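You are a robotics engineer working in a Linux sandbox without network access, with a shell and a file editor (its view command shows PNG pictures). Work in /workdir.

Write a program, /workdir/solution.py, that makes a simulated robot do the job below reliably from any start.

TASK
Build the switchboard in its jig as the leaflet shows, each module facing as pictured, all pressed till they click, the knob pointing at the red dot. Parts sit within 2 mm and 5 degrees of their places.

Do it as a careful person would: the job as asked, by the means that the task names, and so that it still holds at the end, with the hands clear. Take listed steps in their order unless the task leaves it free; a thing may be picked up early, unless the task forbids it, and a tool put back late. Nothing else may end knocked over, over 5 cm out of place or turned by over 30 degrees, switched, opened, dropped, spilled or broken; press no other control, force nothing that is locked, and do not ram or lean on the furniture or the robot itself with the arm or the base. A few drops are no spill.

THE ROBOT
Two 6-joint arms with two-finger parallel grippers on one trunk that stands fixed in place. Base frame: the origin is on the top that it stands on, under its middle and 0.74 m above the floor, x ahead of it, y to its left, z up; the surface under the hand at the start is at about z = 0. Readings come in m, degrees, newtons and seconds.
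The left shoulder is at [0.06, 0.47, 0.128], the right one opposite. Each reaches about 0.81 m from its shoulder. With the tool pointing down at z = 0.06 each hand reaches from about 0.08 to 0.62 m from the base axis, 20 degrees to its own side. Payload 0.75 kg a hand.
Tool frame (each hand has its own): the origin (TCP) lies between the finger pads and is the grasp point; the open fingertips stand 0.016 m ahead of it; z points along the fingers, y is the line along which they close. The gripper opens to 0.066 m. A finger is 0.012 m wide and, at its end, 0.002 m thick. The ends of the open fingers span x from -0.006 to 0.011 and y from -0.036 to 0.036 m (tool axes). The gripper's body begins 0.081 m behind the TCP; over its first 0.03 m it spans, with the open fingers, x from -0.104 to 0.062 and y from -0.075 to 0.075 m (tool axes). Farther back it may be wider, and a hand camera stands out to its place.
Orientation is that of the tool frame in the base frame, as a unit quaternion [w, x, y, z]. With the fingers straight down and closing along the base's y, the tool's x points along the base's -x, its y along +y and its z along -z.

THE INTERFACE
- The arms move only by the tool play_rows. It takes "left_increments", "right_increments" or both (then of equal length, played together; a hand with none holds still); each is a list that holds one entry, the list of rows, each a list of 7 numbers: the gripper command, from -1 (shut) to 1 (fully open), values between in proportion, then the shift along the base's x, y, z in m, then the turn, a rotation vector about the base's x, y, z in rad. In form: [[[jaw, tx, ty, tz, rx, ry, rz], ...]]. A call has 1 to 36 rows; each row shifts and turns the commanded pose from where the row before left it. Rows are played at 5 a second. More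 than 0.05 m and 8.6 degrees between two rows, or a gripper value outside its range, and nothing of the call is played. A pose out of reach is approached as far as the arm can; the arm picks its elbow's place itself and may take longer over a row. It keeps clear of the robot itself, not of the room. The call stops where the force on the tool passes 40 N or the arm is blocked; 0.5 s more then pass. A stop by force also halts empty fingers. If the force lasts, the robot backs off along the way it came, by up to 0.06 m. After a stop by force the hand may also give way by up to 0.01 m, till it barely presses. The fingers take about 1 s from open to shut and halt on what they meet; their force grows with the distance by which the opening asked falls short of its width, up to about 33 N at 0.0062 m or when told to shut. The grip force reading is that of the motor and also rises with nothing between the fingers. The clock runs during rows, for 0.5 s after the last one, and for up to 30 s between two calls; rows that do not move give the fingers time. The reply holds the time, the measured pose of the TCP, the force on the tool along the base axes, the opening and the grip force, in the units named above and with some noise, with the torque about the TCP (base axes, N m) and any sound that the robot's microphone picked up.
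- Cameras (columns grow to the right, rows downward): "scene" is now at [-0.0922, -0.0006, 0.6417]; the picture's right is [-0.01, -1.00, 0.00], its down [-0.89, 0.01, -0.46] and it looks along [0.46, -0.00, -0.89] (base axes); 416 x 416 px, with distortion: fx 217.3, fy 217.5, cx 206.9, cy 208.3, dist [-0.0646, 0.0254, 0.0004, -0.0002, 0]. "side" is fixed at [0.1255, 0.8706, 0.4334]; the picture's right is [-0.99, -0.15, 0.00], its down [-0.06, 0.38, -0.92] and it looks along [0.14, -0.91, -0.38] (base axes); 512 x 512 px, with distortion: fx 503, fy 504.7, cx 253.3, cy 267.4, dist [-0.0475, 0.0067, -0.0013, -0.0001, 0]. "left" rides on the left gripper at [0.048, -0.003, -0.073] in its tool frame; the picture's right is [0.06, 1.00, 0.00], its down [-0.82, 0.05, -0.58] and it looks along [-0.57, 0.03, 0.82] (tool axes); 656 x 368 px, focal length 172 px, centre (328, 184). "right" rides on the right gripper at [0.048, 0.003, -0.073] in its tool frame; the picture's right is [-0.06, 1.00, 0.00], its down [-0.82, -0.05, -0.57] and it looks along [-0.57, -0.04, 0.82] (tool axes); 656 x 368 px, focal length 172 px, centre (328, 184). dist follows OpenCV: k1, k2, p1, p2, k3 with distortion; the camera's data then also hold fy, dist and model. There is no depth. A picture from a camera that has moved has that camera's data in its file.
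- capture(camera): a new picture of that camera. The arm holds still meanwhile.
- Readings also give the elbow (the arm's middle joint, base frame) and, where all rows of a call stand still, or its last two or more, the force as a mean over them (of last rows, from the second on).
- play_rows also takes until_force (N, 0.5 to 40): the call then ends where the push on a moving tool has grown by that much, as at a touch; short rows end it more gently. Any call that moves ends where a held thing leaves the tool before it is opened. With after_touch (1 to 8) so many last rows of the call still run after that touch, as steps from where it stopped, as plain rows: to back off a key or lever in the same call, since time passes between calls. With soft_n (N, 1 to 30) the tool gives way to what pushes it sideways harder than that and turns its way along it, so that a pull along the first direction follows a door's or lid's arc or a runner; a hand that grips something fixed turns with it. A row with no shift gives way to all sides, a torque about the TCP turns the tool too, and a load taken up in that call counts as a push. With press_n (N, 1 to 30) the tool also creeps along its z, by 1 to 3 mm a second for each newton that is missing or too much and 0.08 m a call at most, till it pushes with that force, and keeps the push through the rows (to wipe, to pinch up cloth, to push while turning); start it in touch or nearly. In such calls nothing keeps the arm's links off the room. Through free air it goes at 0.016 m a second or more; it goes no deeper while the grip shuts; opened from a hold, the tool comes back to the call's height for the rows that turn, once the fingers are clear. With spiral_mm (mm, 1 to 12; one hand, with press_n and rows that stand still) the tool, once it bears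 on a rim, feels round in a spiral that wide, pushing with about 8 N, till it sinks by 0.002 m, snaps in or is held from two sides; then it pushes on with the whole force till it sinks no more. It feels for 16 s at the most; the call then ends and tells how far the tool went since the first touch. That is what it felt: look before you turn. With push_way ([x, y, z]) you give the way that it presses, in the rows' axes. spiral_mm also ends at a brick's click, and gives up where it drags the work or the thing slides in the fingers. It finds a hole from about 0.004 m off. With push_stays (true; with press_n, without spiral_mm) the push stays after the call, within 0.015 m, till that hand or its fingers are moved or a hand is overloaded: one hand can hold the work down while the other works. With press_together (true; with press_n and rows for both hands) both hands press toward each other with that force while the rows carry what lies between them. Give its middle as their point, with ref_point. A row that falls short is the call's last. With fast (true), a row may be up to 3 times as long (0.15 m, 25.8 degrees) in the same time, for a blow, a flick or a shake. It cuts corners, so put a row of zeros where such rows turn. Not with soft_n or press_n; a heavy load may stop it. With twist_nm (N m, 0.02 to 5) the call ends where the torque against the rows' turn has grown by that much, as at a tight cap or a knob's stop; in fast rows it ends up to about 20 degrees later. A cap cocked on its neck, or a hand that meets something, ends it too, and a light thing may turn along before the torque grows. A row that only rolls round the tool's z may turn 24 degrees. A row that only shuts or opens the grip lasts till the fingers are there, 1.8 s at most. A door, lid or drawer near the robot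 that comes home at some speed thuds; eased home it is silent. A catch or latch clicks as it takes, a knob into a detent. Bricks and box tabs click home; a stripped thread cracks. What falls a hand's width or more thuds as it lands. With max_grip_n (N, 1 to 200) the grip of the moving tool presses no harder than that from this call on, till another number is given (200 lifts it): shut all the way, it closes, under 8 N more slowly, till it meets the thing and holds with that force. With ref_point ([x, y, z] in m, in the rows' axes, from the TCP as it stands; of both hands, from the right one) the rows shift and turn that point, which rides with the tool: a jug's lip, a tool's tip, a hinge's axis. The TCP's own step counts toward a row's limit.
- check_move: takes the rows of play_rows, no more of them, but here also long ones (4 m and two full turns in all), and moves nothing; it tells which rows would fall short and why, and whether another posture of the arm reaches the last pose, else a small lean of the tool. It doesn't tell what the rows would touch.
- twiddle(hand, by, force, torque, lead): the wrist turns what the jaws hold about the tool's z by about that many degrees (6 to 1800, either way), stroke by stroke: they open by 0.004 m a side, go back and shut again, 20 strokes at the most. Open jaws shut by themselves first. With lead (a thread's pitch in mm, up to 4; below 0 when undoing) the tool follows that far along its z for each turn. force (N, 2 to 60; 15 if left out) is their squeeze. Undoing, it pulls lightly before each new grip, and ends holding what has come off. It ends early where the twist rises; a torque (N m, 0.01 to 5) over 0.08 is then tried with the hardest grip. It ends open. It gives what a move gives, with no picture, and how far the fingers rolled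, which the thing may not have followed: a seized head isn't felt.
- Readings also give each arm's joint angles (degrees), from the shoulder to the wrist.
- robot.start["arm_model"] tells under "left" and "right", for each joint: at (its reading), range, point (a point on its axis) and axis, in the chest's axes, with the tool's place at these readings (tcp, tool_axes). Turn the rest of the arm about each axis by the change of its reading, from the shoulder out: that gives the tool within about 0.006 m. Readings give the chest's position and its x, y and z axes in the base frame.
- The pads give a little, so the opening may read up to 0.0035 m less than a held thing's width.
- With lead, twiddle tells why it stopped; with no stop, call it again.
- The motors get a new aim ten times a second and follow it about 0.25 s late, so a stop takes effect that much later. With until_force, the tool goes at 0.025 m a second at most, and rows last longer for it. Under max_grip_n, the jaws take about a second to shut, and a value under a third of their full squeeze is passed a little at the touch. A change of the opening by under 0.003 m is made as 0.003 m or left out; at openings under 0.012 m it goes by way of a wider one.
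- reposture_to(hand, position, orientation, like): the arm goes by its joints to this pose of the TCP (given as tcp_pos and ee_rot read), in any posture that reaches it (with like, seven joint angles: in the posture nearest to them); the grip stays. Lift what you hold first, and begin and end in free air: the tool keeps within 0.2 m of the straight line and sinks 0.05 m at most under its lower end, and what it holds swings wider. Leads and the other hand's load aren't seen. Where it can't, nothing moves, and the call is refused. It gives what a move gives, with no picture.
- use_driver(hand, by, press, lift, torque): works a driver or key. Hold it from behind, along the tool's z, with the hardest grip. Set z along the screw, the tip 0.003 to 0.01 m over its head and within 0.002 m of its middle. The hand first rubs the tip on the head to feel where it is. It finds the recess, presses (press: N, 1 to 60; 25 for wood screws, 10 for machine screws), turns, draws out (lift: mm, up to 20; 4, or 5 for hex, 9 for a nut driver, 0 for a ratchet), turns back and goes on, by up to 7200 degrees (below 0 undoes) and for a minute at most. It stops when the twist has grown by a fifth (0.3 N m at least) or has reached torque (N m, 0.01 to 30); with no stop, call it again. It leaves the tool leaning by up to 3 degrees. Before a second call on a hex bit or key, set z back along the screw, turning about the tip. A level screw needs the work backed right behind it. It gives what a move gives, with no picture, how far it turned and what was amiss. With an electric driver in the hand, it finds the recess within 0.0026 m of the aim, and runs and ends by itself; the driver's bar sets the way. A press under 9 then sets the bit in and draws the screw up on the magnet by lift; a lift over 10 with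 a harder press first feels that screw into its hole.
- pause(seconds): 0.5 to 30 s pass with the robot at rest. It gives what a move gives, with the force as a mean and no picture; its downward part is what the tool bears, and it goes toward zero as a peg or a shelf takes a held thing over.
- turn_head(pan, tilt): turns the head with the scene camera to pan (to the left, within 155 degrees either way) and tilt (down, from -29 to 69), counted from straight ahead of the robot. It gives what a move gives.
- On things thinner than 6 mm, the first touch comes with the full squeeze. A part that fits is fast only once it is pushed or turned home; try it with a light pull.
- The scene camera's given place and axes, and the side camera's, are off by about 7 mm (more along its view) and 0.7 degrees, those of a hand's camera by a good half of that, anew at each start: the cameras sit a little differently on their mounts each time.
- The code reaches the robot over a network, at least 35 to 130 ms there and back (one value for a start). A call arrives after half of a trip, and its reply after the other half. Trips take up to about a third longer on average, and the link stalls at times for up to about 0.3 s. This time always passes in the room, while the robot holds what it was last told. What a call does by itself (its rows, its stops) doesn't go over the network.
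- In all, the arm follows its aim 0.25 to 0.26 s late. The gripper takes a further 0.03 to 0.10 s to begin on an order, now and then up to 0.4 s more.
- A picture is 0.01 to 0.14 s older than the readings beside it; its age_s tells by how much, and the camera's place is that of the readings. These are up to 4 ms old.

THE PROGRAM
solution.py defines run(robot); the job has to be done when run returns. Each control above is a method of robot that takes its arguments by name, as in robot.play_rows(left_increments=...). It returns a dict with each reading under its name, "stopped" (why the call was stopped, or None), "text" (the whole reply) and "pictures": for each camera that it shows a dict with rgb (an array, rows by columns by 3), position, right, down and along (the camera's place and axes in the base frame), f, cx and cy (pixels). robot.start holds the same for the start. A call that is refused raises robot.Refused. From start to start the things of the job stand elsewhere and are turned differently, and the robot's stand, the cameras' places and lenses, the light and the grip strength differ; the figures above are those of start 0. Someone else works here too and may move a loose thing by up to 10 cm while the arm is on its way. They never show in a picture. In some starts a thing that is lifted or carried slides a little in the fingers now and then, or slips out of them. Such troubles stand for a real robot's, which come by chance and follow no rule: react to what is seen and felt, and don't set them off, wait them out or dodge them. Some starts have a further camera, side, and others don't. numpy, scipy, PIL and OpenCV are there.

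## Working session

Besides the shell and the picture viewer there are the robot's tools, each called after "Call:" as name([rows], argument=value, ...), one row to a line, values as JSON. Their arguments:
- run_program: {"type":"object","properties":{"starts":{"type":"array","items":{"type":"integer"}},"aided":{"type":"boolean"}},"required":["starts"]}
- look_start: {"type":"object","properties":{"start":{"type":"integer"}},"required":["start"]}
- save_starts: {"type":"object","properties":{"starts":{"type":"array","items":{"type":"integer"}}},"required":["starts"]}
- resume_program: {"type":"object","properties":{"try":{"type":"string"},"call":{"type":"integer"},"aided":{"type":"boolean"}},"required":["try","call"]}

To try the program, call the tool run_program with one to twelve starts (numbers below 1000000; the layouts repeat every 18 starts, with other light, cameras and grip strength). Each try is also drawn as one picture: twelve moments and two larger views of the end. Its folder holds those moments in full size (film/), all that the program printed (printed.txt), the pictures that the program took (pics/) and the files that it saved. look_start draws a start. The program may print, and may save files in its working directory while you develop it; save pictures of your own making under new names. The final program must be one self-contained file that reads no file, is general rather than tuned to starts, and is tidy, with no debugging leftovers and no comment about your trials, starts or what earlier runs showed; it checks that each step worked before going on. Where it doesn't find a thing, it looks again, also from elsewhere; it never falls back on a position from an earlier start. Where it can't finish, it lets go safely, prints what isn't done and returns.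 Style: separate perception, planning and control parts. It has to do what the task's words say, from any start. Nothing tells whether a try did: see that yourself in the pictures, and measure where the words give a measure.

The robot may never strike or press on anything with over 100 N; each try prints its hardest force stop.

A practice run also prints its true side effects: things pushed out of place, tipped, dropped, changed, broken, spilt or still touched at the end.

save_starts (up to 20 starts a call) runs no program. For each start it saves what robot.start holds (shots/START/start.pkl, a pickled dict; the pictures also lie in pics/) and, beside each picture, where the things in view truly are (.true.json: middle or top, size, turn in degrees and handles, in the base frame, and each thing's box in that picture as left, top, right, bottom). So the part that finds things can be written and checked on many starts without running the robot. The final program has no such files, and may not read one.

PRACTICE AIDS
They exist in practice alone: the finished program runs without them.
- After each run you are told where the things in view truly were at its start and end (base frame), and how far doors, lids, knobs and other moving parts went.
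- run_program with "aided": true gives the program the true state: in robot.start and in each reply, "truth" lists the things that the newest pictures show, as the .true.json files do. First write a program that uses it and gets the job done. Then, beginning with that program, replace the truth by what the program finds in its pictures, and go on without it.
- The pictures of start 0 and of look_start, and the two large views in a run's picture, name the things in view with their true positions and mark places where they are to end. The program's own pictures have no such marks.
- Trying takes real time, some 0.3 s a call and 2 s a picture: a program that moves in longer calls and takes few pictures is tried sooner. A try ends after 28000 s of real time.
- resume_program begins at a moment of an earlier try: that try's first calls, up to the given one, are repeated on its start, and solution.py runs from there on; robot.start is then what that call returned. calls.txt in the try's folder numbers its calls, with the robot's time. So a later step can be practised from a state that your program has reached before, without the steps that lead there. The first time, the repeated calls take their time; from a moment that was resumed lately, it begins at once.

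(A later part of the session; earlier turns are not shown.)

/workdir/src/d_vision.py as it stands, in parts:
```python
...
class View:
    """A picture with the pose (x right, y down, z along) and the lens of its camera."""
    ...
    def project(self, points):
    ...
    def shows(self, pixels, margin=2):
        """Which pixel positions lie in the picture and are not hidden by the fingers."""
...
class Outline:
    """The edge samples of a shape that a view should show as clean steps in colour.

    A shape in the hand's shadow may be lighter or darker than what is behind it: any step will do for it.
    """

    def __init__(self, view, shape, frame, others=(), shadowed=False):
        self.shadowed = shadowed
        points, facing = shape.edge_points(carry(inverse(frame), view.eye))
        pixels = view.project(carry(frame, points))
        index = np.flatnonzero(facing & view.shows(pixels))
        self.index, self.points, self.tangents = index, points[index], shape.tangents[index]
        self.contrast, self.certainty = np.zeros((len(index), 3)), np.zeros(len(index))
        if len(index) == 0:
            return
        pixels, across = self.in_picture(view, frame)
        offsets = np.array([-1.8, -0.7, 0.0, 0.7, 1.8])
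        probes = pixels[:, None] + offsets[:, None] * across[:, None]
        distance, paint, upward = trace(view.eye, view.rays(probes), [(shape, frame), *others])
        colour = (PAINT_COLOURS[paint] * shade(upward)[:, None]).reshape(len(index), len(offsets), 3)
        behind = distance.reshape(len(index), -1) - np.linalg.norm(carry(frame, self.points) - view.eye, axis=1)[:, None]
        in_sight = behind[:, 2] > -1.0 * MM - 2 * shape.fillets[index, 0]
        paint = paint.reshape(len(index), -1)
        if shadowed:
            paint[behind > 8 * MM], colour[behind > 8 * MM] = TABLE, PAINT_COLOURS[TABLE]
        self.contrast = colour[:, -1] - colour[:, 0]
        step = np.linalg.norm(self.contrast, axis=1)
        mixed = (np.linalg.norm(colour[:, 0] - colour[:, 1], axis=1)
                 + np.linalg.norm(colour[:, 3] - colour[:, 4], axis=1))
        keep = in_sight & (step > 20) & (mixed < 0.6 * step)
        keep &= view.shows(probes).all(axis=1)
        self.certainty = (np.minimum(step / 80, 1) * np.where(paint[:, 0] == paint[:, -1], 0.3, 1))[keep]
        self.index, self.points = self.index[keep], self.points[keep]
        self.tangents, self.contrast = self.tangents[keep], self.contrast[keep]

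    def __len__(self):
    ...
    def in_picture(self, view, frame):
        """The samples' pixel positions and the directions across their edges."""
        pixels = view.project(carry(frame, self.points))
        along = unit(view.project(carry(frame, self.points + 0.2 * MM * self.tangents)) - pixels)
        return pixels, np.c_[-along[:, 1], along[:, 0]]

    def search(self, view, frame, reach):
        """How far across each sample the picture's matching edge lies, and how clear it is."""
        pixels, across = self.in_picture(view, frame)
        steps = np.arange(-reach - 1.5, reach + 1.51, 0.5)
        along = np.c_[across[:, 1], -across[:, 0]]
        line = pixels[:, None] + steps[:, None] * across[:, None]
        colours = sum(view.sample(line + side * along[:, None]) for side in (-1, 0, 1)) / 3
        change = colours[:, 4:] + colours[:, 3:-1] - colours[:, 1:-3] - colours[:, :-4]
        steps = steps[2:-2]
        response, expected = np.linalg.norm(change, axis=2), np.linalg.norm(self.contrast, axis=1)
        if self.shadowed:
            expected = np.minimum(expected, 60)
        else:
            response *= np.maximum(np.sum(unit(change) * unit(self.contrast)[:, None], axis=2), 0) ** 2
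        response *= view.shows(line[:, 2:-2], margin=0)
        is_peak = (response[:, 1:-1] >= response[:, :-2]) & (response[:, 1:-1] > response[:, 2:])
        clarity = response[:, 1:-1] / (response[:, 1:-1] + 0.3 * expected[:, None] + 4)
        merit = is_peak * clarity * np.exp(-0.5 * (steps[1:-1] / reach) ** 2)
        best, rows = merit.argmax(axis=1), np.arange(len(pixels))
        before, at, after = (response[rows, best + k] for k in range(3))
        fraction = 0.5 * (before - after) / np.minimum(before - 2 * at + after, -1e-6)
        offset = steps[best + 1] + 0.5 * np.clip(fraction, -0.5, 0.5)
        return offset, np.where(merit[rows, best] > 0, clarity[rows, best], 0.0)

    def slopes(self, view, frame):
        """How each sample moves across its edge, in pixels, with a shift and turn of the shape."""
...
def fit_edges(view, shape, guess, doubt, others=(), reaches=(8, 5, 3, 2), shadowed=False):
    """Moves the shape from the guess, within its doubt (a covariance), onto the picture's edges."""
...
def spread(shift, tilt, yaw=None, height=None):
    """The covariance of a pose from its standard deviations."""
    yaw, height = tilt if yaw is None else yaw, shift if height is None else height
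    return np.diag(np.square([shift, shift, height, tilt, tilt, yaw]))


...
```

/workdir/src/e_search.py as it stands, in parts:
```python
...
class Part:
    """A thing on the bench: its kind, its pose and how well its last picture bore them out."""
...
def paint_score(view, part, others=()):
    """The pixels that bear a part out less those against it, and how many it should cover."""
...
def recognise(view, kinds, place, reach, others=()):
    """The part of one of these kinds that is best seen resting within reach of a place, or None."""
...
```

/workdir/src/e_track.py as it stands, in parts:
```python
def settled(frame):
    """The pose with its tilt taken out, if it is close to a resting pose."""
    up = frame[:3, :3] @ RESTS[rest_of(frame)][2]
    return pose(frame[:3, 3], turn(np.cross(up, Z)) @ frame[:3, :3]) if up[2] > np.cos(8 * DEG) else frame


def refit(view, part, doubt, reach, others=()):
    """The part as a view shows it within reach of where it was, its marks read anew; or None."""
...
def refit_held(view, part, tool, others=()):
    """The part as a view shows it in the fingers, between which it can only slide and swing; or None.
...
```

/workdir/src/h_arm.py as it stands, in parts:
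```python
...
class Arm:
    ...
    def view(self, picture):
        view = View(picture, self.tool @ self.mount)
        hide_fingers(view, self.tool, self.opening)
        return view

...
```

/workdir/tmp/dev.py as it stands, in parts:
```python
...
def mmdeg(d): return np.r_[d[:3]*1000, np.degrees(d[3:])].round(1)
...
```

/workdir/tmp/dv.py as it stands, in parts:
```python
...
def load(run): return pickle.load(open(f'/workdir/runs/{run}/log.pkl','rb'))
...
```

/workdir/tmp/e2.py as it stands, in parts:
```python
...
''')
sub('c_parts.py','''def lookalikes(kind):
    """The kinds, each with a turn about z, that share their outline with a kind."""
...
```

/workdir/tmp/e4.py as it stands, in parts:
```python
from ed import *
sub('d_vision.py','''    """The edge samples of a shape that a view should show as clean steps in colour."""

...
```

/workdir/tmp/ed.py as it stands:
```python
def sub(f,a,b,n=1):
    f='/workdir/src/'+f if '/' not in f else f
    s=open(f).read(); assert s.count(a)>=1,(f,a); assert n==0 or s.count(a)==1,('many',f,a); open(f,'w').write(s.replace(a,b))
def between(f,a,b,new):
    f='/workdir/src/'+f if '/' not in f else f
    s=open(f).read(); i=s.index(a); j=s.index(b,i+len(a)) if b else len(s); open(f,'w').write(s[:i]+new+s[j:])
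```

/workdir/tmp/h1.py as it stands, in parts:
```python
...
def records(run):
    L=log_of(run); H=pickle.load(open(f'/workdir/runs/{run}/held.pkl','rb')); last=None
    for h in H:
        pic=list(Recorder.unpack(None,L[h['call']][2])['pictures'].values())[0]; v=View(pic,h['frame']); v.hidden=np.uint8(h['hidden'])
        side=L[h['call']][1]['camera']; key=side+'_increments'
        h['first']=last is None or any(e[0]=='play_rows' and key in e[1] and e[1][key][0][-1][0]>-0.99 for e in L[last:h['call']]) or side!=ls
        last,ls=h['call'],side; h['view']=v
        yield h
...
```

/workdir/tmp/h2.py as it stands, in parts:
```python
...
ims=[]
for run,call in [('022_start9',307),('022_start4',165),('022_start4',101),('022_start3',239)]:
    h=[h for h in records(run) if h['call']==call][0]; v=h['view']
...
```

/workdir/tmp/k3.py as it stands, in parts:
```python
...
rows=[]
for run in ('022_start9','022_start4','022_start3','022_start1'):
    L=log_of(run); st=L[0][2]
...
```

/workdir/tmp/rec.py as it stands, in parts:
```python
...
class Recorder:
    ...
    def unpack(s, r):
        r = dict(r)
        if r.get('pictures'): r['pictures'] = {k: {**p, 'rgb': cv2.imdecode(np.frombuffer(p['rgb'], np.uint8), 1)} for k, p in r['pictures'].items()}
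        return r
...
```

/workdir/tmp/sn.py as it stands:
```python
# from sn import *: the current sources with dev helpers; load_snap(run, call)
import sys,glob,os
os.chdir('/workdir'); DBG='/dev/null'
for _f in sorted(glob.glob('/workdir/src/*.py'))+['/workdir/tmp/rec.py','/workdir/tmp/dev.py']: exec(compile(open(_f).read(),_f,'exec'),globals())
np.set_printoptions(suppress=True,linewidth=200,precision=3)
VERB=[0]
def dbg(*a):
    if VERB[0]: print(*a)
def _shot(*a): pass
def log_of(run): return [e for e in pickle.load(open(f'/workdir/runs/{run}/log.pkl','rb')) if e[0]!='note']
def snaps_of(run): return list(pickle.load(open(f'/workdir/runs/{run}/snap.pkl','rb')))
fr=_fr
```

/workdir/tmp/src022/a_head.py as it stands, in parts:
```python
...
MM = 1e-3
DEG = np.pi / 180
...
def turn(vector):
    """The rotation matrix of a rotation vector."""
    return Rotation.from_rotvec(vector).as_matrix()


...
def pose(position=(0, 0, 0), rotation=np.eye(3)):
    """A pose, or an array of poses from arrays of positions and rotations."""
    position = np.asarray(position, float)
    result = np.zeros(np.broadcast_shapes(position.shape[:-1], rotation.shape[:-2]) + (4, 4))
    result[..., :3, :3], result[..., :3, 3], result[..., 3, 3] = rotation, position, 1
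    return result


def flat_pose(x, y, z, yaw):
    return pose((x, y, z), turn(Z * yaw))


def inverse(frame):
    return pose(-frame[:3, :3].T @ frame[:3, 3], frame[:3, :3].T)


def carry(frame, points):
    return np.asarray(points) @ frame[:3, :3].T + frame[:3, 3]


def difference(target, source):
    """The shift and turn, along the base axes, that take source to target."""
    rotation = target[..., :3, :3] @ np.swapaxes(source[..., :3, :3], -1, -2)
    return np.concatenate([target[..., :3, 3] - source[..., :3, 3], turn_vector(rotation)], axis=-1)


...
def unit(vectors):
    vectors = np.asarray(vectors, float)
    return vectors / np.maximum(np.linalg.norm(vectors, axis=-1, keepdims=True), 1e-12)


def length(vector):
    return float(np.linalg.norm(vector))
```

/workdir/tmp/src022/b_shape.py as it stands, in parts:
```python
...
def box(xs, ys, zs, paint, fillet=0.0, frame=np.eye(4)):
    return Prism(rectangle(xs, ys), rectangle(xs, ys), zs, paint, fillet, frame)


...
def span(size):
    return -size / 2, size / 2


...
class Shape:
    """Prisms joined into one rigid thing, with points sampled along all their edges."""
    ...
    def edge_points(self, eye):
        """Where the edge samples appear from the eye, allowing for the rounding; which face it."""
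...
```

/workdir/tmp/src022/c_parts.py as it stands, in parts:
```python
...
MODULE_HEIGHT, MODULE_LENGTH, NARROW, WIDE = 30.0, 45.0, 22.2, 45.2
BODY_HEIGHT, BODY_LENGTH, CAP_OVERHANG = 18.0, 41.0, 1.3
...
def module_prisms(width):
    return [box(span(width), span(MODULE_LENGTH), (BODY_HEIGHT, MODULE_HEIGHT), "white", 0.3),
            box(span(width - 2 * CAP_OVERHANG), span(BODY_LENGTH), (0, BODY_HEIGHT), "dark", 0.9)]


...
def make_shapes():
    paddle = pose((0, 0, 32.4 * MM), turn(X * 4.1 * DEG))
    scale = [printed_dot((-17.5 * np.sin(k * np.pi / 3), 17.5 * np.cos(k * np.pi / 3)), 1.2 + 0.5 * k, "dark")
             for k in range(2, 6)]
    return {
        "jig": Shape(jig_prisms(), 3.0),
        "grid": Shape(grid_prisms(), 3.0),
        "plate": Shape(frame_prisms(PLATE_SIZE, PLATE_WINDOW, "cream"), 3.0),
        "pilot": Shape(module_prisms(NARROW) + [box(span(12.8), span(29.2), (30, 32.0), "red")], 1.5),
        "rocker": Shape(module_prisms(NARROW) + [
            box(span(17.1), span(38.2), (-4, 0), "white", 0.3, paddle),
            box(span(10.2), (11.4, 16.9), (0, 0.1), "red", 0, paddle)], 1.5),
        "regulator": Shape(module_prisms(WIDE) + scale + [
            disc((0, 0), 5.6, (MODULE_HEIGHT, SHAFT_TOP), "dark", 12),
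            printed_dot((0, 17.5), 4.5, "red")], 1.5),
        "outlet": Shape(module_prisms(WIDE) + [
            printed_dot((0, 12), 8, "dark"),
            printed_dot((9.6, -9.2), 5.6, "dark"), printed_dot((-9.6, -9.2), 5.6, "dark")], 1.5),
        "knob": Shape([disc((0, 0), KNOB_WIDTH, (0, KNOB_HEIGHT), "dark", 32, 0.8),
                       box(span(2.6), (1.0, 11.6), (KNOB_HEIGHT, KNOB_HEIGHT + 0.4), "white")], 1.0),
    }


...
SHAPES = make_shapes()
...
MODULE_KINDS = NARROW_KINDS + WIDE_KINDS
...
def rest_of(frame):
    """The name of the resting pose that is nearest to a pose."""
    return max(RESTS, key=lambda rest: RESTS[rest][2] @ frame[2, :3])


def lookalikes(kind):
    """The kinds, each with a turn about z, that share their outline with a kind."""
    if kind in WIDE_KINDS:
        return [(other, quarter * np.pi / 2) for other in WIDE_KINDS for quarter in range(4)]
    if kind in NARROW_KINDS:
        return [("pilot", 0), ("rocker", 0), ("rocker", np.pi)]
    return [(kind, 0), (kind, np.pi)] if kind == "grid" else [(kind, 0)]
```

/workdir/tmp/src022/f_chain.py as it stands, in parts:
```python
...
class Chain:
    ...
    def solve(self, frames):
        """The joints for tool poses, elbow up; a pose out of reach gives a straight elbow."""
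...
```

View /workdir/tmp/a.png

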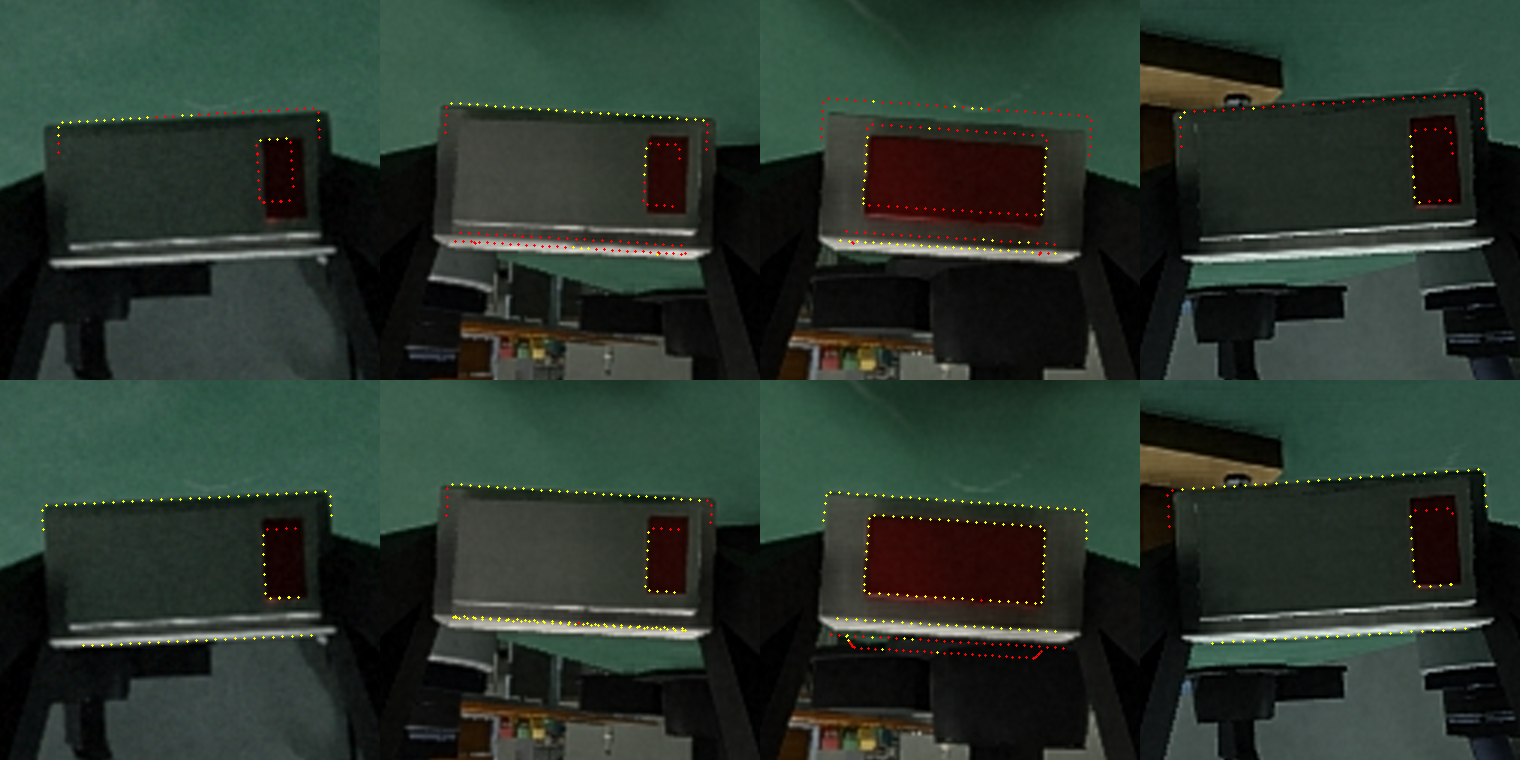

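```bash
cd /workdir/tmp; cat shp.py s1.py b2.py | cut -c1-220
```

```text
# shape refinement from logged close-ups
import sys; sys.path.insert(0,'/workdir/tmp')
from dv import *
def gather(runs,kinds,maxd=0.14):
    out=[]
    for run in runs:
        n=-1; last=None
        for e in load(run):
            if e[0]!='note':
                n+=1
                if e[0]=='capture': last=e
            elif e[2][0]=='fit' and e[2][2]=='refit' and e[2][3][0][0] in kinds:
                k,f=e[2][3][0]; pic=list(unpack(last[2])['pictures'].values())[0]; v=View(pic,e[2][1])
                extra=e[2][4] if len(e[2])>4 else None
                if length(f[:3,3]-v.eye)<maxd: out.append([run,n,k,v,f,extra])
    return out
def optimise(data,build,p,free,its=4,prior=0.7):
    p=dict(p); p0=dict(p)
    for it in range(its):
        S=build(p); dS=[]
        for k in free: q=dict(p); q[k]+=1e-3; dS.append(build(q))
        H=np.eye(len(free))/prior**2; g=np.array([p0[k]-p[k] for k in free])/prior**2; ag=[]
        for d in data:
            run,n,k,v,f,oth=d; fit=fit_edges(v,S[k],f,spread(3*MM,3*DEG),oth or (),(3,2,2)); d[4]=f=fit.frame; ag.append(fit.agreement)
            o=Outline(v,S[k],f,oth or ())
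            if len(o)<20: continue
            off,cl=o.search(v,f,2); J=o.slopes(v,f); px,ac=o.in_picture(v,f); eye=carry(inverse(f),v.eye)
            P=np.array([np.sum((v.project(carry(f,s[k].edge_points(eye)[0][o.index]))-px)*ac,1)/1e-3 if len(s[k].points)==len(S[k].points) else 0*off for s in dS]).T
            w=cl**2/.4**2*min(1,60/len(o))/(1+(off/.7)**2)**2
            A=J.T@(w[:,None]*J)+np.linalg.inv(spread(3*MM,3*DEG)); B=J.T@(w[:,None]*P); C=P.T@(w[:,None]*P)
            H+=C-B.T@np.linalg.solve(A,B); g+=P.T@(w*off)-B.T@np.linalg.solve(A,J.T@(w*off))
        st=np.linalg.solve(H,g)
        for k,s in zip(free,st): p[k]+=s
        print(it,round(np.mean(ag),3),{k:round(p[k],2) for k in free})
    print('sd',dict(zip(free,np.sqrt(np.diag(np.linalg.inv(H))).round(2).tolist())))
    return p
from shp import *
def build(p):
    def mod(w): return [box(span(w),span(p['L']),(p['bh'],p['H']),'white',p['f']),box(span(w-p['dw']),span(p['bl']),(0,p['bh']),'dark',p['bf'])]
    pad=pose((0,0,p['pz']*MM),turn(X*p['pa']*DEG))
    return {'pilot':Shape(mod(p['W'])+[box(span(p['lw']),span(p['ll']),(p['H'],p['H']+p['lh']),'red',p['lf'])],1.5),
      'rocker':Shape(mod(p['W'])+[box(span(p['pw']),span(p['pl']),(-4,0),'white',.3,pad),box(span(p['mw']),(p['m0'],p['m1']),(0,.1),'red',0,pad)],1.5)}
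p=dict(L=45,W=22.2,H=30,bh=18.2,f=.8,dw=3,bl=41.3,bf=.3,pz=32.6,pa=3.9,lw=14,ll=27.8,lh=2.2,lf=.3,pw=16.5,pl=38.6,mw=10,m0=11.4,m1=17.7)
D=gather(['018_start1','018_start3','012_start0','012_start1'],('pilot','rocker'))
bad={75,122,143}|set(range(151,219))
D=[d for d in D if not(d[0]=='018_start1' and d[1] in bad) and not (d[0]=='012_start1' and d[1]>78)]
print(len(D))
optimise(D,build,p,[k for k in p if k not in('L',)],5)
import sys; sys.path.insert(0,'/workdir/tmp')
from dv import *
def shots_of(run):
    n=-1; shots={}
    for e in load(run):
        if e[0]!='note':
            n+=1
            if e[0]=='capture': shots[n]=[e,None,[]]
        elif e[2][0]=='fit' and n in shots: shots[n][1]=e[2][1]; shots[n][2]+=e[2][3]
    return shots
def view_of(run,shots,n):
    e,fr,things=shots[n]; pic=list(unpack(e[2])['pictures'].values())[0]; v=View(pic,fr); side=e[1]['camera']
    L=[x for x in load(run) if x[0]!='note']; st=unpack(L[0][2])
    w=[x[2][side+'_grip_width'] for x in L[:n] if isinstance(x[2],dict) and side+'_grip_width' in x[2]][-1]
    class F: start=st
    a=Arm(F,side)
    first=[x for x in L if x[0]=='capture' and x[1]['camera']==side][0]
    mount=find_mount(list(unpack(first[2])['pictures'].values())[0],a.stated_mount,.0659)[0]
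    hide_fingers(v,fr@inverse(mount),w); return v
if __name__=='__main__':
    run='020_start1'; S=shots_of(run); jig=[t[1] for s in S.values() for t in s[2] if t[0]=='jig'][-1]
    ims=[]
    for n in (61,63,66,72):
        v=view_of(run,S,n); k,f=S[n][2][0]
        fit=fit_edges(v,SHAPES[k],f,spread(2*MM,3*DEG),[(SHAPES['jig'],jig)],(4,3,2)); print(n,fit.agreement,fit.count,paint_score(v,Part(k,fit.frame),[(SHAPES['jig'],jig)]))
        ims.append(draw(v,[(SHAPES[k],fit.frame),(SHAPES['jig'],jig)],1.6)[:420,150:950])
    sheet(ims,2)
```

```bash
cd /workdir/tmp; cat > s3.py <<'EOF'
from h1 import *
def optimise(data,build,p,free,its=4,prior=0.7):
    p=dict(p); p0=dict(p)
    for it in range(its):
        S=build(p); dS=[]
        for k in free: q=dict(p); q[k]+=1e-3; dS.append(build(q))
        H=np.eye(len(free))/prior**2; g=np.array([p0[k]-p[k] for k in free])/prior**2; ag=[]
        for d in data:
            k,v,f,oth,sh=d; fit=fit_edges(v,S[k],f,spread(2*MM,2*DEG),oth,(3,2,2),sh); d[2]=f=fit.frame; ag.append(fit.agreement)
            o=Outline(v,S[k],f,oth,sh)
            if len(o)<20 or fit.agreement<.7: continue
            off,cl=o.search(v,f,2.5); J=o.slopes(v,f); px,ac=o.in_picture(v,f); eye=carry(inverse(f),v.eye)
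            P=np.array([np.sum((v.project(carry(f,s[k].edge_points(eye)[0][o.index]))-px)*ac,1)/1e-3 if len(s[k].points)==len(S[k].points) else 0*off for s in dS]).T
            w=cl**2/.4**2*min(1,60/len(o))/(1+(off/1.0)**2)**2
            A=J.T@(w[:,None]*J)+np.linalg.inv(spread(3*MM,3*DEG)); B=J.T@(w[:,None]*P); C=P.T@(w[:,None]*P)
            H+=C-B.T@np.linalg.solve(A,B); g+=P.T@(w*off)-B.T@np.linalg.solve(A,J.T@(w*off))
        st=np.linalg.solve(H,g)
        for k,s in zip(free,st): p[k]+=s
        print(it,round(np.mean(ag),3),{k:round(float(p[k]),2) for k in free})
    print('sd',dict(zip(free,np.sqrt(np.diag(np.linalg.inv(H))).round(2).tolist())))
    return p
def gather(runs,kinds):
    D=[]
    for run in runs:
        held=set()
        for h in records(run):
            held.add(h['call'])
            if h['kind'] not in kinds: continue
            before=h['before'] if h['first'] else h['tool']@intool
            r=refit_held(h['view'],Part(h['kind'],before),h['tool'],h['others']); intool=inverse(h['tool'])@r.frame
            D.append([h['kind'],h['view'],r.frame,h['others'],True])
        n=-1
        for e in pickle.load(open(f'/workdir/runs/{run}/log.pkl','rb')):
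            if e[0]!='note':
                n+=1; last=e
            elif e[2][2]=='refit' and e[2][3][0][0] in kinds and n not in held and e[2][3][0][1][2,3]<.015:
                k,f=e[2][3][0]; D.append([k,View(list(Recorder.unpack(None,last[2])['pictures'].values())[0],e[2][1]),f,(),False])
    return D
if __name__=='__main__':
  def build(p):
    def mod(w): return [box(span(w),span(p['L']),(p['bh'],p['H']),'white',p['f']),box(span(w-p['dw']),span(p['bl']),(0,p['bh']),'dark',p['bf'])]
    pad=pose((0,0,p['pz']*MM),turn(X*p['pa']*DEG))
    return {'pilot':Shape(mod(p['W'])+[box(span(p['lw']),span(p['ll']),(p['H'],p['H']+p['lh']),'red',p['lf'])],1.5),
      'rocker':Shape(mod(p['W'])+[box(span(p['pw']),span(p['pl']),(-4,0),'white',.3,pad),box(span(p['mw']),(p['m0'],p['m1']),(0,p['mh']),'red',0,pad)],1.5)}
  p=dict(L=45,W=22.2,H=30,bh=18.,f=.3,dw=2.6,bl=41.,bf=.9,pz=32.4,pa=4.1,lw=12.8,ll=29.2,lh=2.,lf=.0,pw=17.1,pl=38.2,mw=11.6,m0=11.2,m1=17.1,mh=.1)
  D=gather(['022_start9','022_start4','022_start3','022_start1'],('pilot','rocker')); print(len(D))
  optimise(D,build,p,[k for k in p if k not in('L','mh')],5)
EOF
python3 s3.py
```

```text
206
0 0.919 {'W': 22.21, 'H': 29.84, 'bh': 17.91, 'f': 0.5, 'dw': 2.69, 'bl': 40.88, 'bf': 0.76, 'pz': 32.28, 'pa': 4.65, 'lw': 13.16, 'll': 29.54, 'lh': 2.16, 'lf': 0.56, 'pw': 17.15, 'pl': 38.16, 'mw': 11.7, 'm0': 11.22, 'm1': 17.15}
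1 0.919 {'W': 22.21, 'H': 29.77, 'bh': 17.86, 'f': 0.6, 'dw': 2.74, 'bl': 40.83, 'bf': 0.69, 'pz': 32.22, 'pa': 4.97, 'lw': 13.36, 'll': 29.66, 'lh': 2.2, 'lf': 0.84, 'pw': 17.14, 'pl': 38.12, 'mw': 11.77, 'm0': 11.21, 'm1': 17.14}
2 0.92 {'W': 22.23, 'H': 29.74, 'bh': 17.84, 'f': 0.68, 'dw': 2.77, 'bl': 40.8, 'bf': 0.68, 'pz': 32.18, 'pa': 5.17, 'lw': 13.58, 'll': 29.74, 'lh': 2.25, 'lf': 1.19, 'pw': 17.12, 'pl': 38.08, 'mw': 11.82, 'm0': 11.2, 'm1': 17.13}
3 0.922 {'W': 22.2, 'H': 29.73, 'bh': 17.84, 'f': 0.66, 'dw': 2.72, 'bl': 40.79, 'bf': 0.66, 'pz': 32.16, 'pa': 5.3, 'lw': 13.34, 'll': 29.59, 'lh': 1.97, 'lf': 0.39, 'pw': 17.1, 'pl': 38.08, 'mw': 11.84, 'm0': 11.2, 'm1': 17.13}
4 0.921 {'W': 22.21, 'H': 29.72, 'bh': 17.82, 'f': 0.69, 'dw': 2.73, 'bl': 40.77, 'bf': 0.66, 'pz': 32.14, 'pa': 5.39, 'lw': 13.4, 'll': 29.62, 'lh': 2.06, 'lf': 0.63, 'pw': 17.09, 'pl': 38.05, 'mw': 11.85, 'm0': 11.19, 'm1': 17.12}
sd {'W': 0.03, 'H': 0.05, 'bh': 0.04, 'f': 0.06, 'dw': 0.06, 'bl': 0.06, 'bf': 0.07, 'pz': 0.05, 'pa': 0.08, 'lw': 0.11, 'll': 0.07, 'lh': 0.06, 'lf': 0.18, 'pw': 0.03, 'pl': 0.09, 'mw': 0.03, 'm0': 0.02, 'm1': 0.03}
```

```bash
cd /workdir/tmp; cat > e5.py <<'EOF'
from ed import *
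sub('c_parts.py','(BODY_HEIGHT, MODULE_HEIGHT), "white", 0.3)','(BODY_HEIGHT, MODULE_HEIGHT), "white", 0.6)')
sub('c_parts.py','(0, BODY_HEIGHT), "dark", 0.9)','(0, BODY_HEIGHT), "dark", 0.7)')
sub('c_parts.py','pose((0, 0, 32.4 * MM), turn(X * 4.1 * DEG))','pose((0, 0, 32.4 * MM), turn(X * 5.4 * DEG))')
sub('c_parts.py','box(span(12.8), span(29.2), (30, 32.0), "red")','box(span(13.4), span(29.6), (30, 32.2), "red", 0.5)')
sub('c_parts.py','box(span(10.2), (11.4, 16.9)','box(span(11.9), (11.2, 17.1)')
EOF
python3 e5.py; python3 ov.py 022_start9 301,303,219,221 4 90; cp a.png b.png; python3 ov.py 022_start4 159,161,96,98 4 90; python3 -c "
import cv2,numpy as np
cv2.imwrite('a.png',np.vstack([cv2.imread('b.png'),cv2.imread('a.png')]))"; grep "refit" ../runs/022_start*/dbg.txt | awk '{ if ($7+0<0.8) print }' | cut -c9-120 | head -40
```

```text
022_start1/dbg.txt:#79 134s    refit grid -> grid 0.77 [ 0.8 -0.7 -0.4  0.2  0.1  0.2]
022_start1/dbg.txt:#124 200s    refit rocker -> rocker 0.78 [ 1.3 -1.  -1.3 -0.  -0.5 -0. ]
022_start3/dbg.txt:#93 165s    refit pilot -> None
022_start3/dbg.txt:#107 190s    refit pilot -> pilot 0.75 [ 1.2  0.3  0.4 -0.1  0.4  0.3]
022_start3/dbg.txt:#216 352s    refit rocker -> rocker 0.71 [ 0.1 -0.2  0.4 -1.4 -0.8 -0. ]
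022_start3/dbg.txt:#233 384s    refit rocker -> rocker 0.70 [-2.7  4.   1.4  0.2  0.  -0. ]
022_start3/dbg.txt:#235 386s    refit rocker -> rocker 0.69 [-0.   0.3  0.2  0.2 -0.  -0.4]
022_start3/dbg.txt:#357 540s    refit rocker -> rocker 0.76 [ 0.1  0.4 -2.9 -0.1 -0.3 -0.1]
022_start3/dbg.txt:#359 541s    refit rocker -> rocker 0.76 [-0.2  0.   0.7  1.  -0.3 -0.1]
022_start4/dbg.txt:#97 164s    refit pilot -> pilot 0.77 [ 0.2 -0.1 -0.2  0.1 -0.4  0.5]
022_start4/dbg.txt:#161 262s    refit rocker -> rocker 0.70 [-2.6 -4.1 -1.4  0.   0.1 -1.7]
022_start9/dbg.txt:#71 124s    refit grid -> grid 0.78 [-0.6  0.4 -0.4  0.2 -0.4 -0. ]
022_start9/dbg.txt:#94 168s    refit pilot -> pilot 0.73 [-1.3 -0.2  1.9 -0.2 -0.2 -0.6]
022_start9/dbg.txt:#96 170s    refit pilot -> pilot 0.74 [ 0.  -0.4  1.2 -2.   0.1 -0.6]
022_start9/dbg.txt:#301 480s    refit rocker -> rocker 0.74 [-3.3  2.8 -0.4 -0.1  0.  -0.3]
022_start9/dbg.txt:#303 482s    refit rocker -> rocker 0.72 [-5.2  5.3 -0.5  1.9  1.   1.8]
```

View /workdir/tmp/a.png

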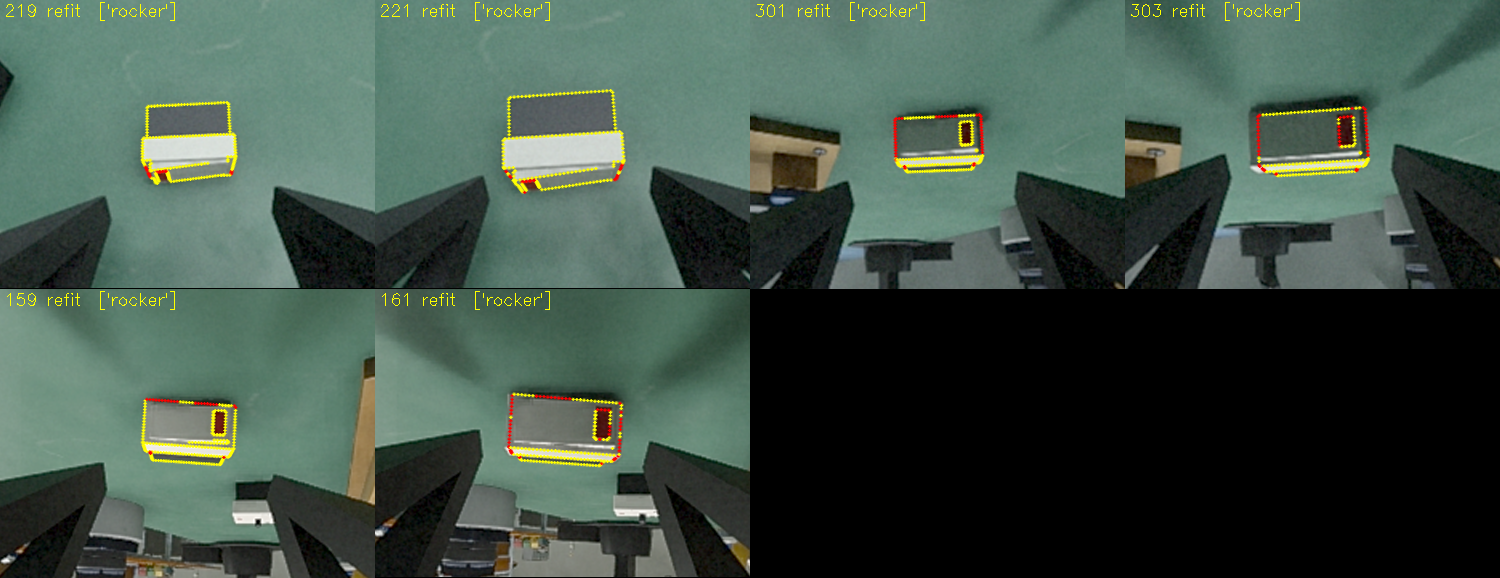

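```bash
cd /workdir/tmp; cat > rd.py <<'EOF'
# rd.py SRC RUN : dumps every refit, recognise and board-fit input of a run
import sys,glob,os,pickle
os.chdir('/workdir/tmp')
g={'REPLAY':(sys.argv[2],10**6),'DBG':'/dev/null'}
for n in sorted(glob.glob(sys.argv[1]+'/*.py'))+['/workdir/tmp/rec.py','/workdir/tmp/dev.py']: exec(compile(open(n).read(),n,'exec'),g)
out=[]
def num(): return sum(e[0]!='note' for e in g['_dbg']['R'].log)-1
def after(r,view,part,doubt,reach,others=()):
    out.append(dict(fn='refit',call=num(),frame=view.frame,hidden=view.hidden>0,kind=part.kind,before=part.frame.copy(),doubt=doubt,reach=reach,others=others,after=r and (r.kind,r.frame,r.score)))
def after2(r,view,kinds,place,reach,others=()):
    out.append(dict(fn='rec',call=num(),frame=view.frame,hidden=view.hidden>0,kinds=kinds,place=place,reach=reach,others=others,after=r and (r.kind,r.frame.copy(),r.score)))
g['_wrap'](g,'refit',after=after); g['_wrap'](g,'recognise',after=after2)
class Fake:
    class Refused(Exception): pass
g['run'](Fake())
pickle.dump(out,open(f'/workdir/runs/{sys.argv[2]}/refits.pkl','wb'))
EOF
(for s in 9 1; do python3 rd.py /workdir/tmp/src022 022_start$s; done > /dev/null 2>&1) & (for s in 4 3; do python3 rd.py /workdir/tmp/src022 022_start$s; done > /dev/null 2>&1); wait
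cat > f1.py <<'EOF'
from sn import *
def records(run):
    L=log_of(run)
    for h in pickle.load(open(f'/workdir/runs/{run}/refits.pkl','rb')):
        pic=list(Recorder.unpack(None,L[h['call']][2])['pictures'].values())[0]; v=View(pic,h['frame']); v.hidden=np.uint8(h['hidden']); h['view']=v
        yield h
if __name__=='__main__':
  for run in sys.argv[1:]:
    D=[];sc=[];last=None;rs=[]
    for h in records(run):
        if h['fn']=='rec':
            r=recognise(h['view'],h['kinds'],h['place'],h['reach'],h['others'])
            if (r and r.kind)!=(h['after'] and h['after'][0]) or r and length(difference(r.frame,h['after'][1])[:3])>3*MM: print(run,h['call'],'rec differs',r and (r.kind,fr(r.frame),r.score),h['after'] and (h['after'][0],fr(h['after'][1])))
            if r: rs.append(r.score)
            continue
        second=last is not None and h['call']-last[0]==2 and h['reach']<.01 and last[1] is not None
        before=settled(last[1].frame) if second else h['before']
        r=refit(h['view'],Part(h['kind'],before),h['doubt'],h['reach'],h['others']); last=(h['call'],r)
        if r is None or h['after'] is None: print(run,h['call'],h['kind'],'NONE',r is None,h['after'] is None); continue
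        d=mmdeg(difference(r.frame,before)); sc.append(r.score)
        if second: D.append(d)
        if r.score<.75 or second and np.abs(d[:3]).max()>2 or r.kind!=h['kind']: print(run,h['call'],h['kind'],'second'*second,round(r.score,2),d)
    print(run,'second-look rms',np.sqrt(np.mean(np.square(D),0)),'score',np.mean(sc).round(3),np.min(sc).round(2),'rec',np.min(rs).round(2))
EOF
python3 f1.py 022_start9 022_start1 > f1a.txt & python3 f1.py 022_start4 022_start3; wait; cat f1a.txt
cat > e6.py <<'EOF'
from ed import *
sub('d_vision.py','''    A shape in the hand's shadow may be lighter or darker than what is behind it: any step will do for it.
    """
''','''    Where shade may turn a step round, and all over a shape in the hand's shadow, any step will do.
    """
''')
sub('d_vision.py','''        self.shadowed = shadowed
''','')
sub('d_vision.py','''        self.contrast, self.certainty = np.zeros((len(index), 3)), np.zeros(len(index))
''','')
sub('d_vision.py','''        step = np.linalg.norm(self.contrast, axis=1)
''','''        dimmed = colour * np.where(upward > 0.6, 1, 0.4).reshape(len(index), -1, 1)
        either_way = shadowed | (np.sum(unit(self.contrast) * unit(dimmed[:, -1] - dimmed[:, 0]), axis=1) < 0.3)
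        step = np.linalg.norm(self.contrast, axis=1)
''')
sub('d_vision.py','''        self.tangents, self.contrast = self.tangents[keep], self.contrast[keep]
''','''        self.tangents, self.contrast, self.either_way = self.tangents[keep], self.contrast[keep], either_way[keep]
''')
between('d_vision.py','''        response, expected = np.linalg.norm(change''','''        is_peak''','''        alike = np.maximum(np.sum(unit(change) * unit(self.contrast)[:, None], axis=2), self.either_way[:, None])
        response = np.linalg.norm(change, axis=2) * alike ** 2 * view.shows(line[:, 2:-2], margin=0)
        expected = np.minimum(np.linalg.norm(self.contrast, axis=1), np.where(self.either_way, 60, np.inf))
''')
EOF
python3 e6.py; echo NEW; python3 f1.py 022_start9 022_start1 > f1a.txt & python3 f1.py 022_start4 022_start3; wait; cat f1a.txt
```

```text
022_start4 second-look rms [0.496 0.512 0.376 0.692 0.645 0.24 ] score 0.939 0.75 rec 1.25
022_start3 93 pilot NONE True True
022_start3 107 pilot second 0.63 [ 1.   0.2  0.4 -0.3  0.7  0.3]
022_start3 216 rocker second 0.68 [ 0.2 -0.3  0.8 -2.7 -0.7 -0. ]
022_start3 second-look rms [0.647 0.191 0.443 0.804 1.225 0.183] score 0.894 0.63 rec 1.13
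022_start9 76 pilot second 0.76 [  0.7   0.2  -0.9   8.2 177.6  16.8]
022_start9 94 pilot  0.68 [-1.4 -0.1  1.9 -0.1 -0.1 -0.8]
022_start9 96 pilot second 0.74 [-0.4 -1.   1.2 -2.1  0.3 -1.5]
022_start9 301 rocker  0.75 [-3.   2.3 -0.2  0.2 -0.3 -0. ]
022_start9 303 rocker second 0.78 [-5.8  4.8 -0.5  1.7  1.3  3.5]
022_start9 491 plate second 0.94 [-0.4  3.9  2.  -0.3  2.7 -0.1]
022_start9 507 plate second 0.85 [-0.5  3.1  2.4 -0.4  5.1 -0. ]
022_start9 523 plate second 0.98 [ 0.7 -4.  -2.4 -0.1  0.4  0.2]
022_start9 531 plate second 0.89 [ 0.2 -3.1 -2.3 -0.1  1.   0. ]
022_start9 second-look rms [ 1.171  1.708  0.956  1.953 34.211  3.317] score 0.919 0.68 rec 1.27
022_start1 second-look rms [0.221 0.359 0.507 1.099 0.382 0.079] score 0.924 0.77 rec 1.26
NEW
022_start4 second-look rms [0.476 0.401 0.363 0.686 0.646 0.241] score 0.947 0.84 rec 1.25
022_start3 93 pilot NONE True True
022_start3 216 rocker second 0.68 [ 0.2 -0.3  0.8 -2.7 -0.7 -0. ]
022_start3 second-look rms [0.659 0.264 0.453 0.803 1.228 0.146] score 0.911 0.68 rec 1.16
022_start9 76 pilot second 0.76 [  0.7   0.2  -0.9   8.2 177.6  16.8]
022_start9 94 pilot  0.73 [-1.6  0.9  2.1 -0.   0.1 -1.2]
022_start9 491 plate second 0.94 [-0.4  3.9  2.  -0.3  2.7 -0.1]
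022_start9 507 plate second 0.85 [-0.5  3.1  2.4 -0.4  5.1 -0. ]
022_start9 523 plate second 0.98 [ 0.7 -4.  -2.4 -0.1  0.4  0.2]
022_start9 531 plate second 0.89 [ 0.2 -3.1 -2.3 -0.1  1.   0. ]
022_start9 second-look rms [ 0.417  1.451  0.971  1.932 34.211  3.284] score 0.935 0.73 rec 1.26
022_start1 second-look rms [0.274 0.348 0.563 1.086 0.866 0.087] score 0.927 0.77 rec 1.26
```

```bash
cd /workdir/tmp; grep "^#7[3-8] " ../runs/022_start9/dbg.txt; cat > t2.py <<'EOF'
from f1 import *
out=[]
for run in ('022_start9','022_start4','022_start3','022_start1'):
  for h in records(run):
    if not h['after'] or h['after'][0] not in MODULE_KINDS: continue
    k,f,_=h['after']; f=fit_edges(h['view'],SHAPES[k],f,spread(2*MM,2*DEG),h['others'],(3,2)).frame
    sc=[paint_score(h['view'],Part(kk,f@flat_pose(0,0,0,a)),h['others']) for kk,a in lookalikes(k)]
    own=lookalikes(k).index((k,0)); lead=sc[own][0]-max(s[0] for i,s in enumerate(sc) if i!=own)
    face=f[:3,2]@unit(h['view'].eye-carry(f,(0,0,.03)))
    out.append((lead/sc[own][1],lead,face,run[4:],h['call'],h['fn'],k,rest_of(f),sc[own][1]))
for o in sorted(out)[:28]: print(f'{o[0]:.3f} {o[1]:.0f} face {o[2]:.2f}',*o[3:])
print('rec'); 
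for o in sorted(out):
    if o[5]=='rec': print(f'{o[0]:.3f} {o[1]:.0f} face {o[2]:.2f}',*o[3:])
EOF
python3 t2.py
```

```text
#74 136s    refit pilot -> pilot 0.90 [ 1.1  0.2 -0.9  0.2 -1.  -0.5]
#76 138s    refit pilot -> pilot 0.90 [ 0.4  0.2 -0.4  0.6 -1.4  0.1]
#78 142s   jaw 0 -> 30.7
-0.007 -25 face -0.07 start9 76 refit pilot left side 3678
-0.002 -7 face 0.84 start9 351 refit regulator upright 3457
-0.002 -7 face -0.08 start4 142 refit rocker right side 3854
0.000 0 face -0.87 start3 107 refit pilot left side 5633
0.000 0 face -0.81 start3 105 refit pilot left side 3164
0.001 3 face -0.08 start4 140 refit rocker right side 2418
0.001 9 face 0.74 start9 353 refit regulator upright 5860
0.004 9 face -0.06 start9 74 refit pilot left side 2400
0.005 23 face 0.99 start4 47 rec regulator upright 4329
0.007 30 face 1.00 start1 39 rec regulator upright 4334
0.007 18 face 0.18 start9 139 refit rocker right side 2476
0.009 58 face 1.00 start3 39 rec regulator upright 6327
0.011 44 face 0.98 start9 39 rec regulator upright 3914
0.012 37 face 0.97 start4 370 refit regulator upright 3100
0.013 30 face 0.20 start1 124 refit rocker right side 2339
0.013 58 face 0.94 start4 408 refit regulator upright 4432
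0.014 32 face -0.06 start1 31 rec rocker right side 2317
0.014 55 face 0.20 start4 275 refit rocker right side 3891
0.015 78 face 0.20 start3 341 refit rocker right side 5242
0.015 79 face 0.92 start4 372 refit regulator upright 5244
0.015 62 face 0.96 start4 406 refit regulator upright 4129
0.016 35 face 0.09 start1 224 rec rocker right side 2247
0.016 35 face 0.18 start1 170 refit rocker right side 2194
0.016 39 face 0.32 start4 273 refit rocker right side 2436
0.017 35 face 0.10 start1 41 rec rocker right side 2092
0.018 38 face 0.10 start1 230 rec rocker right side 2158
0.018 46 face 0.09 start4 43 rec rocker right side 2510
0.018 41 face 0.09 start1 227 rec rocker right side 2241
rec
0.005 23 face 0.99 start4 47 rec regulator upright 4329
0.007 30 face 1.00 start1 39 rec regulator upright 4334
0.009 58 face 1.00 start3 39 rec regulator upright 6327
0.011 44 face 0.98 start9 39 rec regulator upright 3914
0.014 32 face -0.06 start1 31 rec rocker right side 2317
0.016 35 face 0.09 start1 224 rec rocker right side 2247
0.017 35 face 0.10 start1 41 rec rocker right side 2092
0.018 38 face 0.10 start1 230 rec rocker right side 2158
0.018 46 face 0.09 start4 43 rec rocker right side 2510
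0.018 41 face 0.09 start1 227 rec rocker right side 2241
0.018 41 face 0.10 start1 236 rec rocker right side 2219
0.019 42 face 0.09 start1 221 rec rocker right side 2241
0.019 43 face 0.09 start1 233 rec rocker right side 2244
0.020 45 face 0.09 start1 218 rec rocker right side 2251
0.020 44 face 0.17 start1 33 rec rocker right side 2193
0.023 60 face 0.02 start9 47 rec rocker right side 2592
0.025 74 face -0.07 start9 37 rec rocker right side 2965
0.029 97 face -0.01 start3 41 rec rocker right side 3401
0.030 119 face -0.10 start4 35 rec rocker right side 4017
0.031 71 face -0.03 start9 45 rec rocker right side 2281
0.032 91 face 0.12 start3 45 rec rocker right side 2837
0.032 87 face -0.00 start4 41 rec rocker right side 2708
0.033 89 face 0.13 start3 35 rec rocker right side 2717
0.065 260 face 1.00 start1 37 rec outlet upright 4031
0.077 308 face 0.99 start4 435 rec outlet upright 3988
0.077 315 face 0.99 start4 423 rec outlet upright 4074
0.079 311 face 0.99 start4 426 rec outlet upright 3947
0.080 323 face 0.99 start4 39 rec outlet upright 4061
0.080 304 face 0.99 start4 432 rec outlet upright 3785
0.081 343 face 0.99 start9 41 rec outlet upright 4240
0.081 316 face 0.99 start4 420 rec outlet upright 3895
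0.083 333 face 0.99 start4 438 rec outlet upright 4014
0.084 330 face 0.99 start4 429 rec outlet upright 3939
0.109 598 face 1.00 start3 37 rec outlet upright 5487
0.114 241 face 0.01 start1 43 rec pilot left side 2107
0.138 316 face 0.13 start4 45 rec pilot left side 2289
0.159 427 face 0.15 start3 43 rec pilot left side 2682
0.164 376 face 0.17 start9 43 rec pilot left side 2294
0.220 571 face 0.27 start3 103 rec pilot left side 2589
```

```bash
cd /workdir/tmp; cat > t3.py <<'EOF'
from f1 import *
want=[('022_start9',76),('022_start9',351),('022_start4',142),('022_start3',107),('022_start9',353),('022_start4',47),('022_start1',39),('022_start3',39),('022_start1',31),('022_start9',139),('022_start4',372),('022_start1',37)]
ims=[]
for run,call in want:
    h=[h for h in records(run) if h['call']==call and h['after']][0]; v=h['view']; k,f,_=h['after']
    c=v.project(carry(f,SHAPES[k].corners)); m=(c.min(0)+c.max(0))/2; r=np.ptp(c,axis=0).max()/2+4
    im=cv2.warpAffine(np.uint8(v.rgb),np.array([[125/r,0,125-m[0]*125/r],[0,125/r,125-m[1]*125/r]]),(250,250),flags=cv2.INTER_CUBIC)
    cv2.putText(im,f'{run[9:]}/{call} {k}',(3,14),0,.45,(255,255,0),1); ims.append(im)
cv2.imwrite('/workdir/tmp/a.png',np.vstack([np.hstack(ims[:6]),np.hstack(ims[6:])])[...,::-1])
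EOF
python3 t3.py
```

```text
(no output)
```

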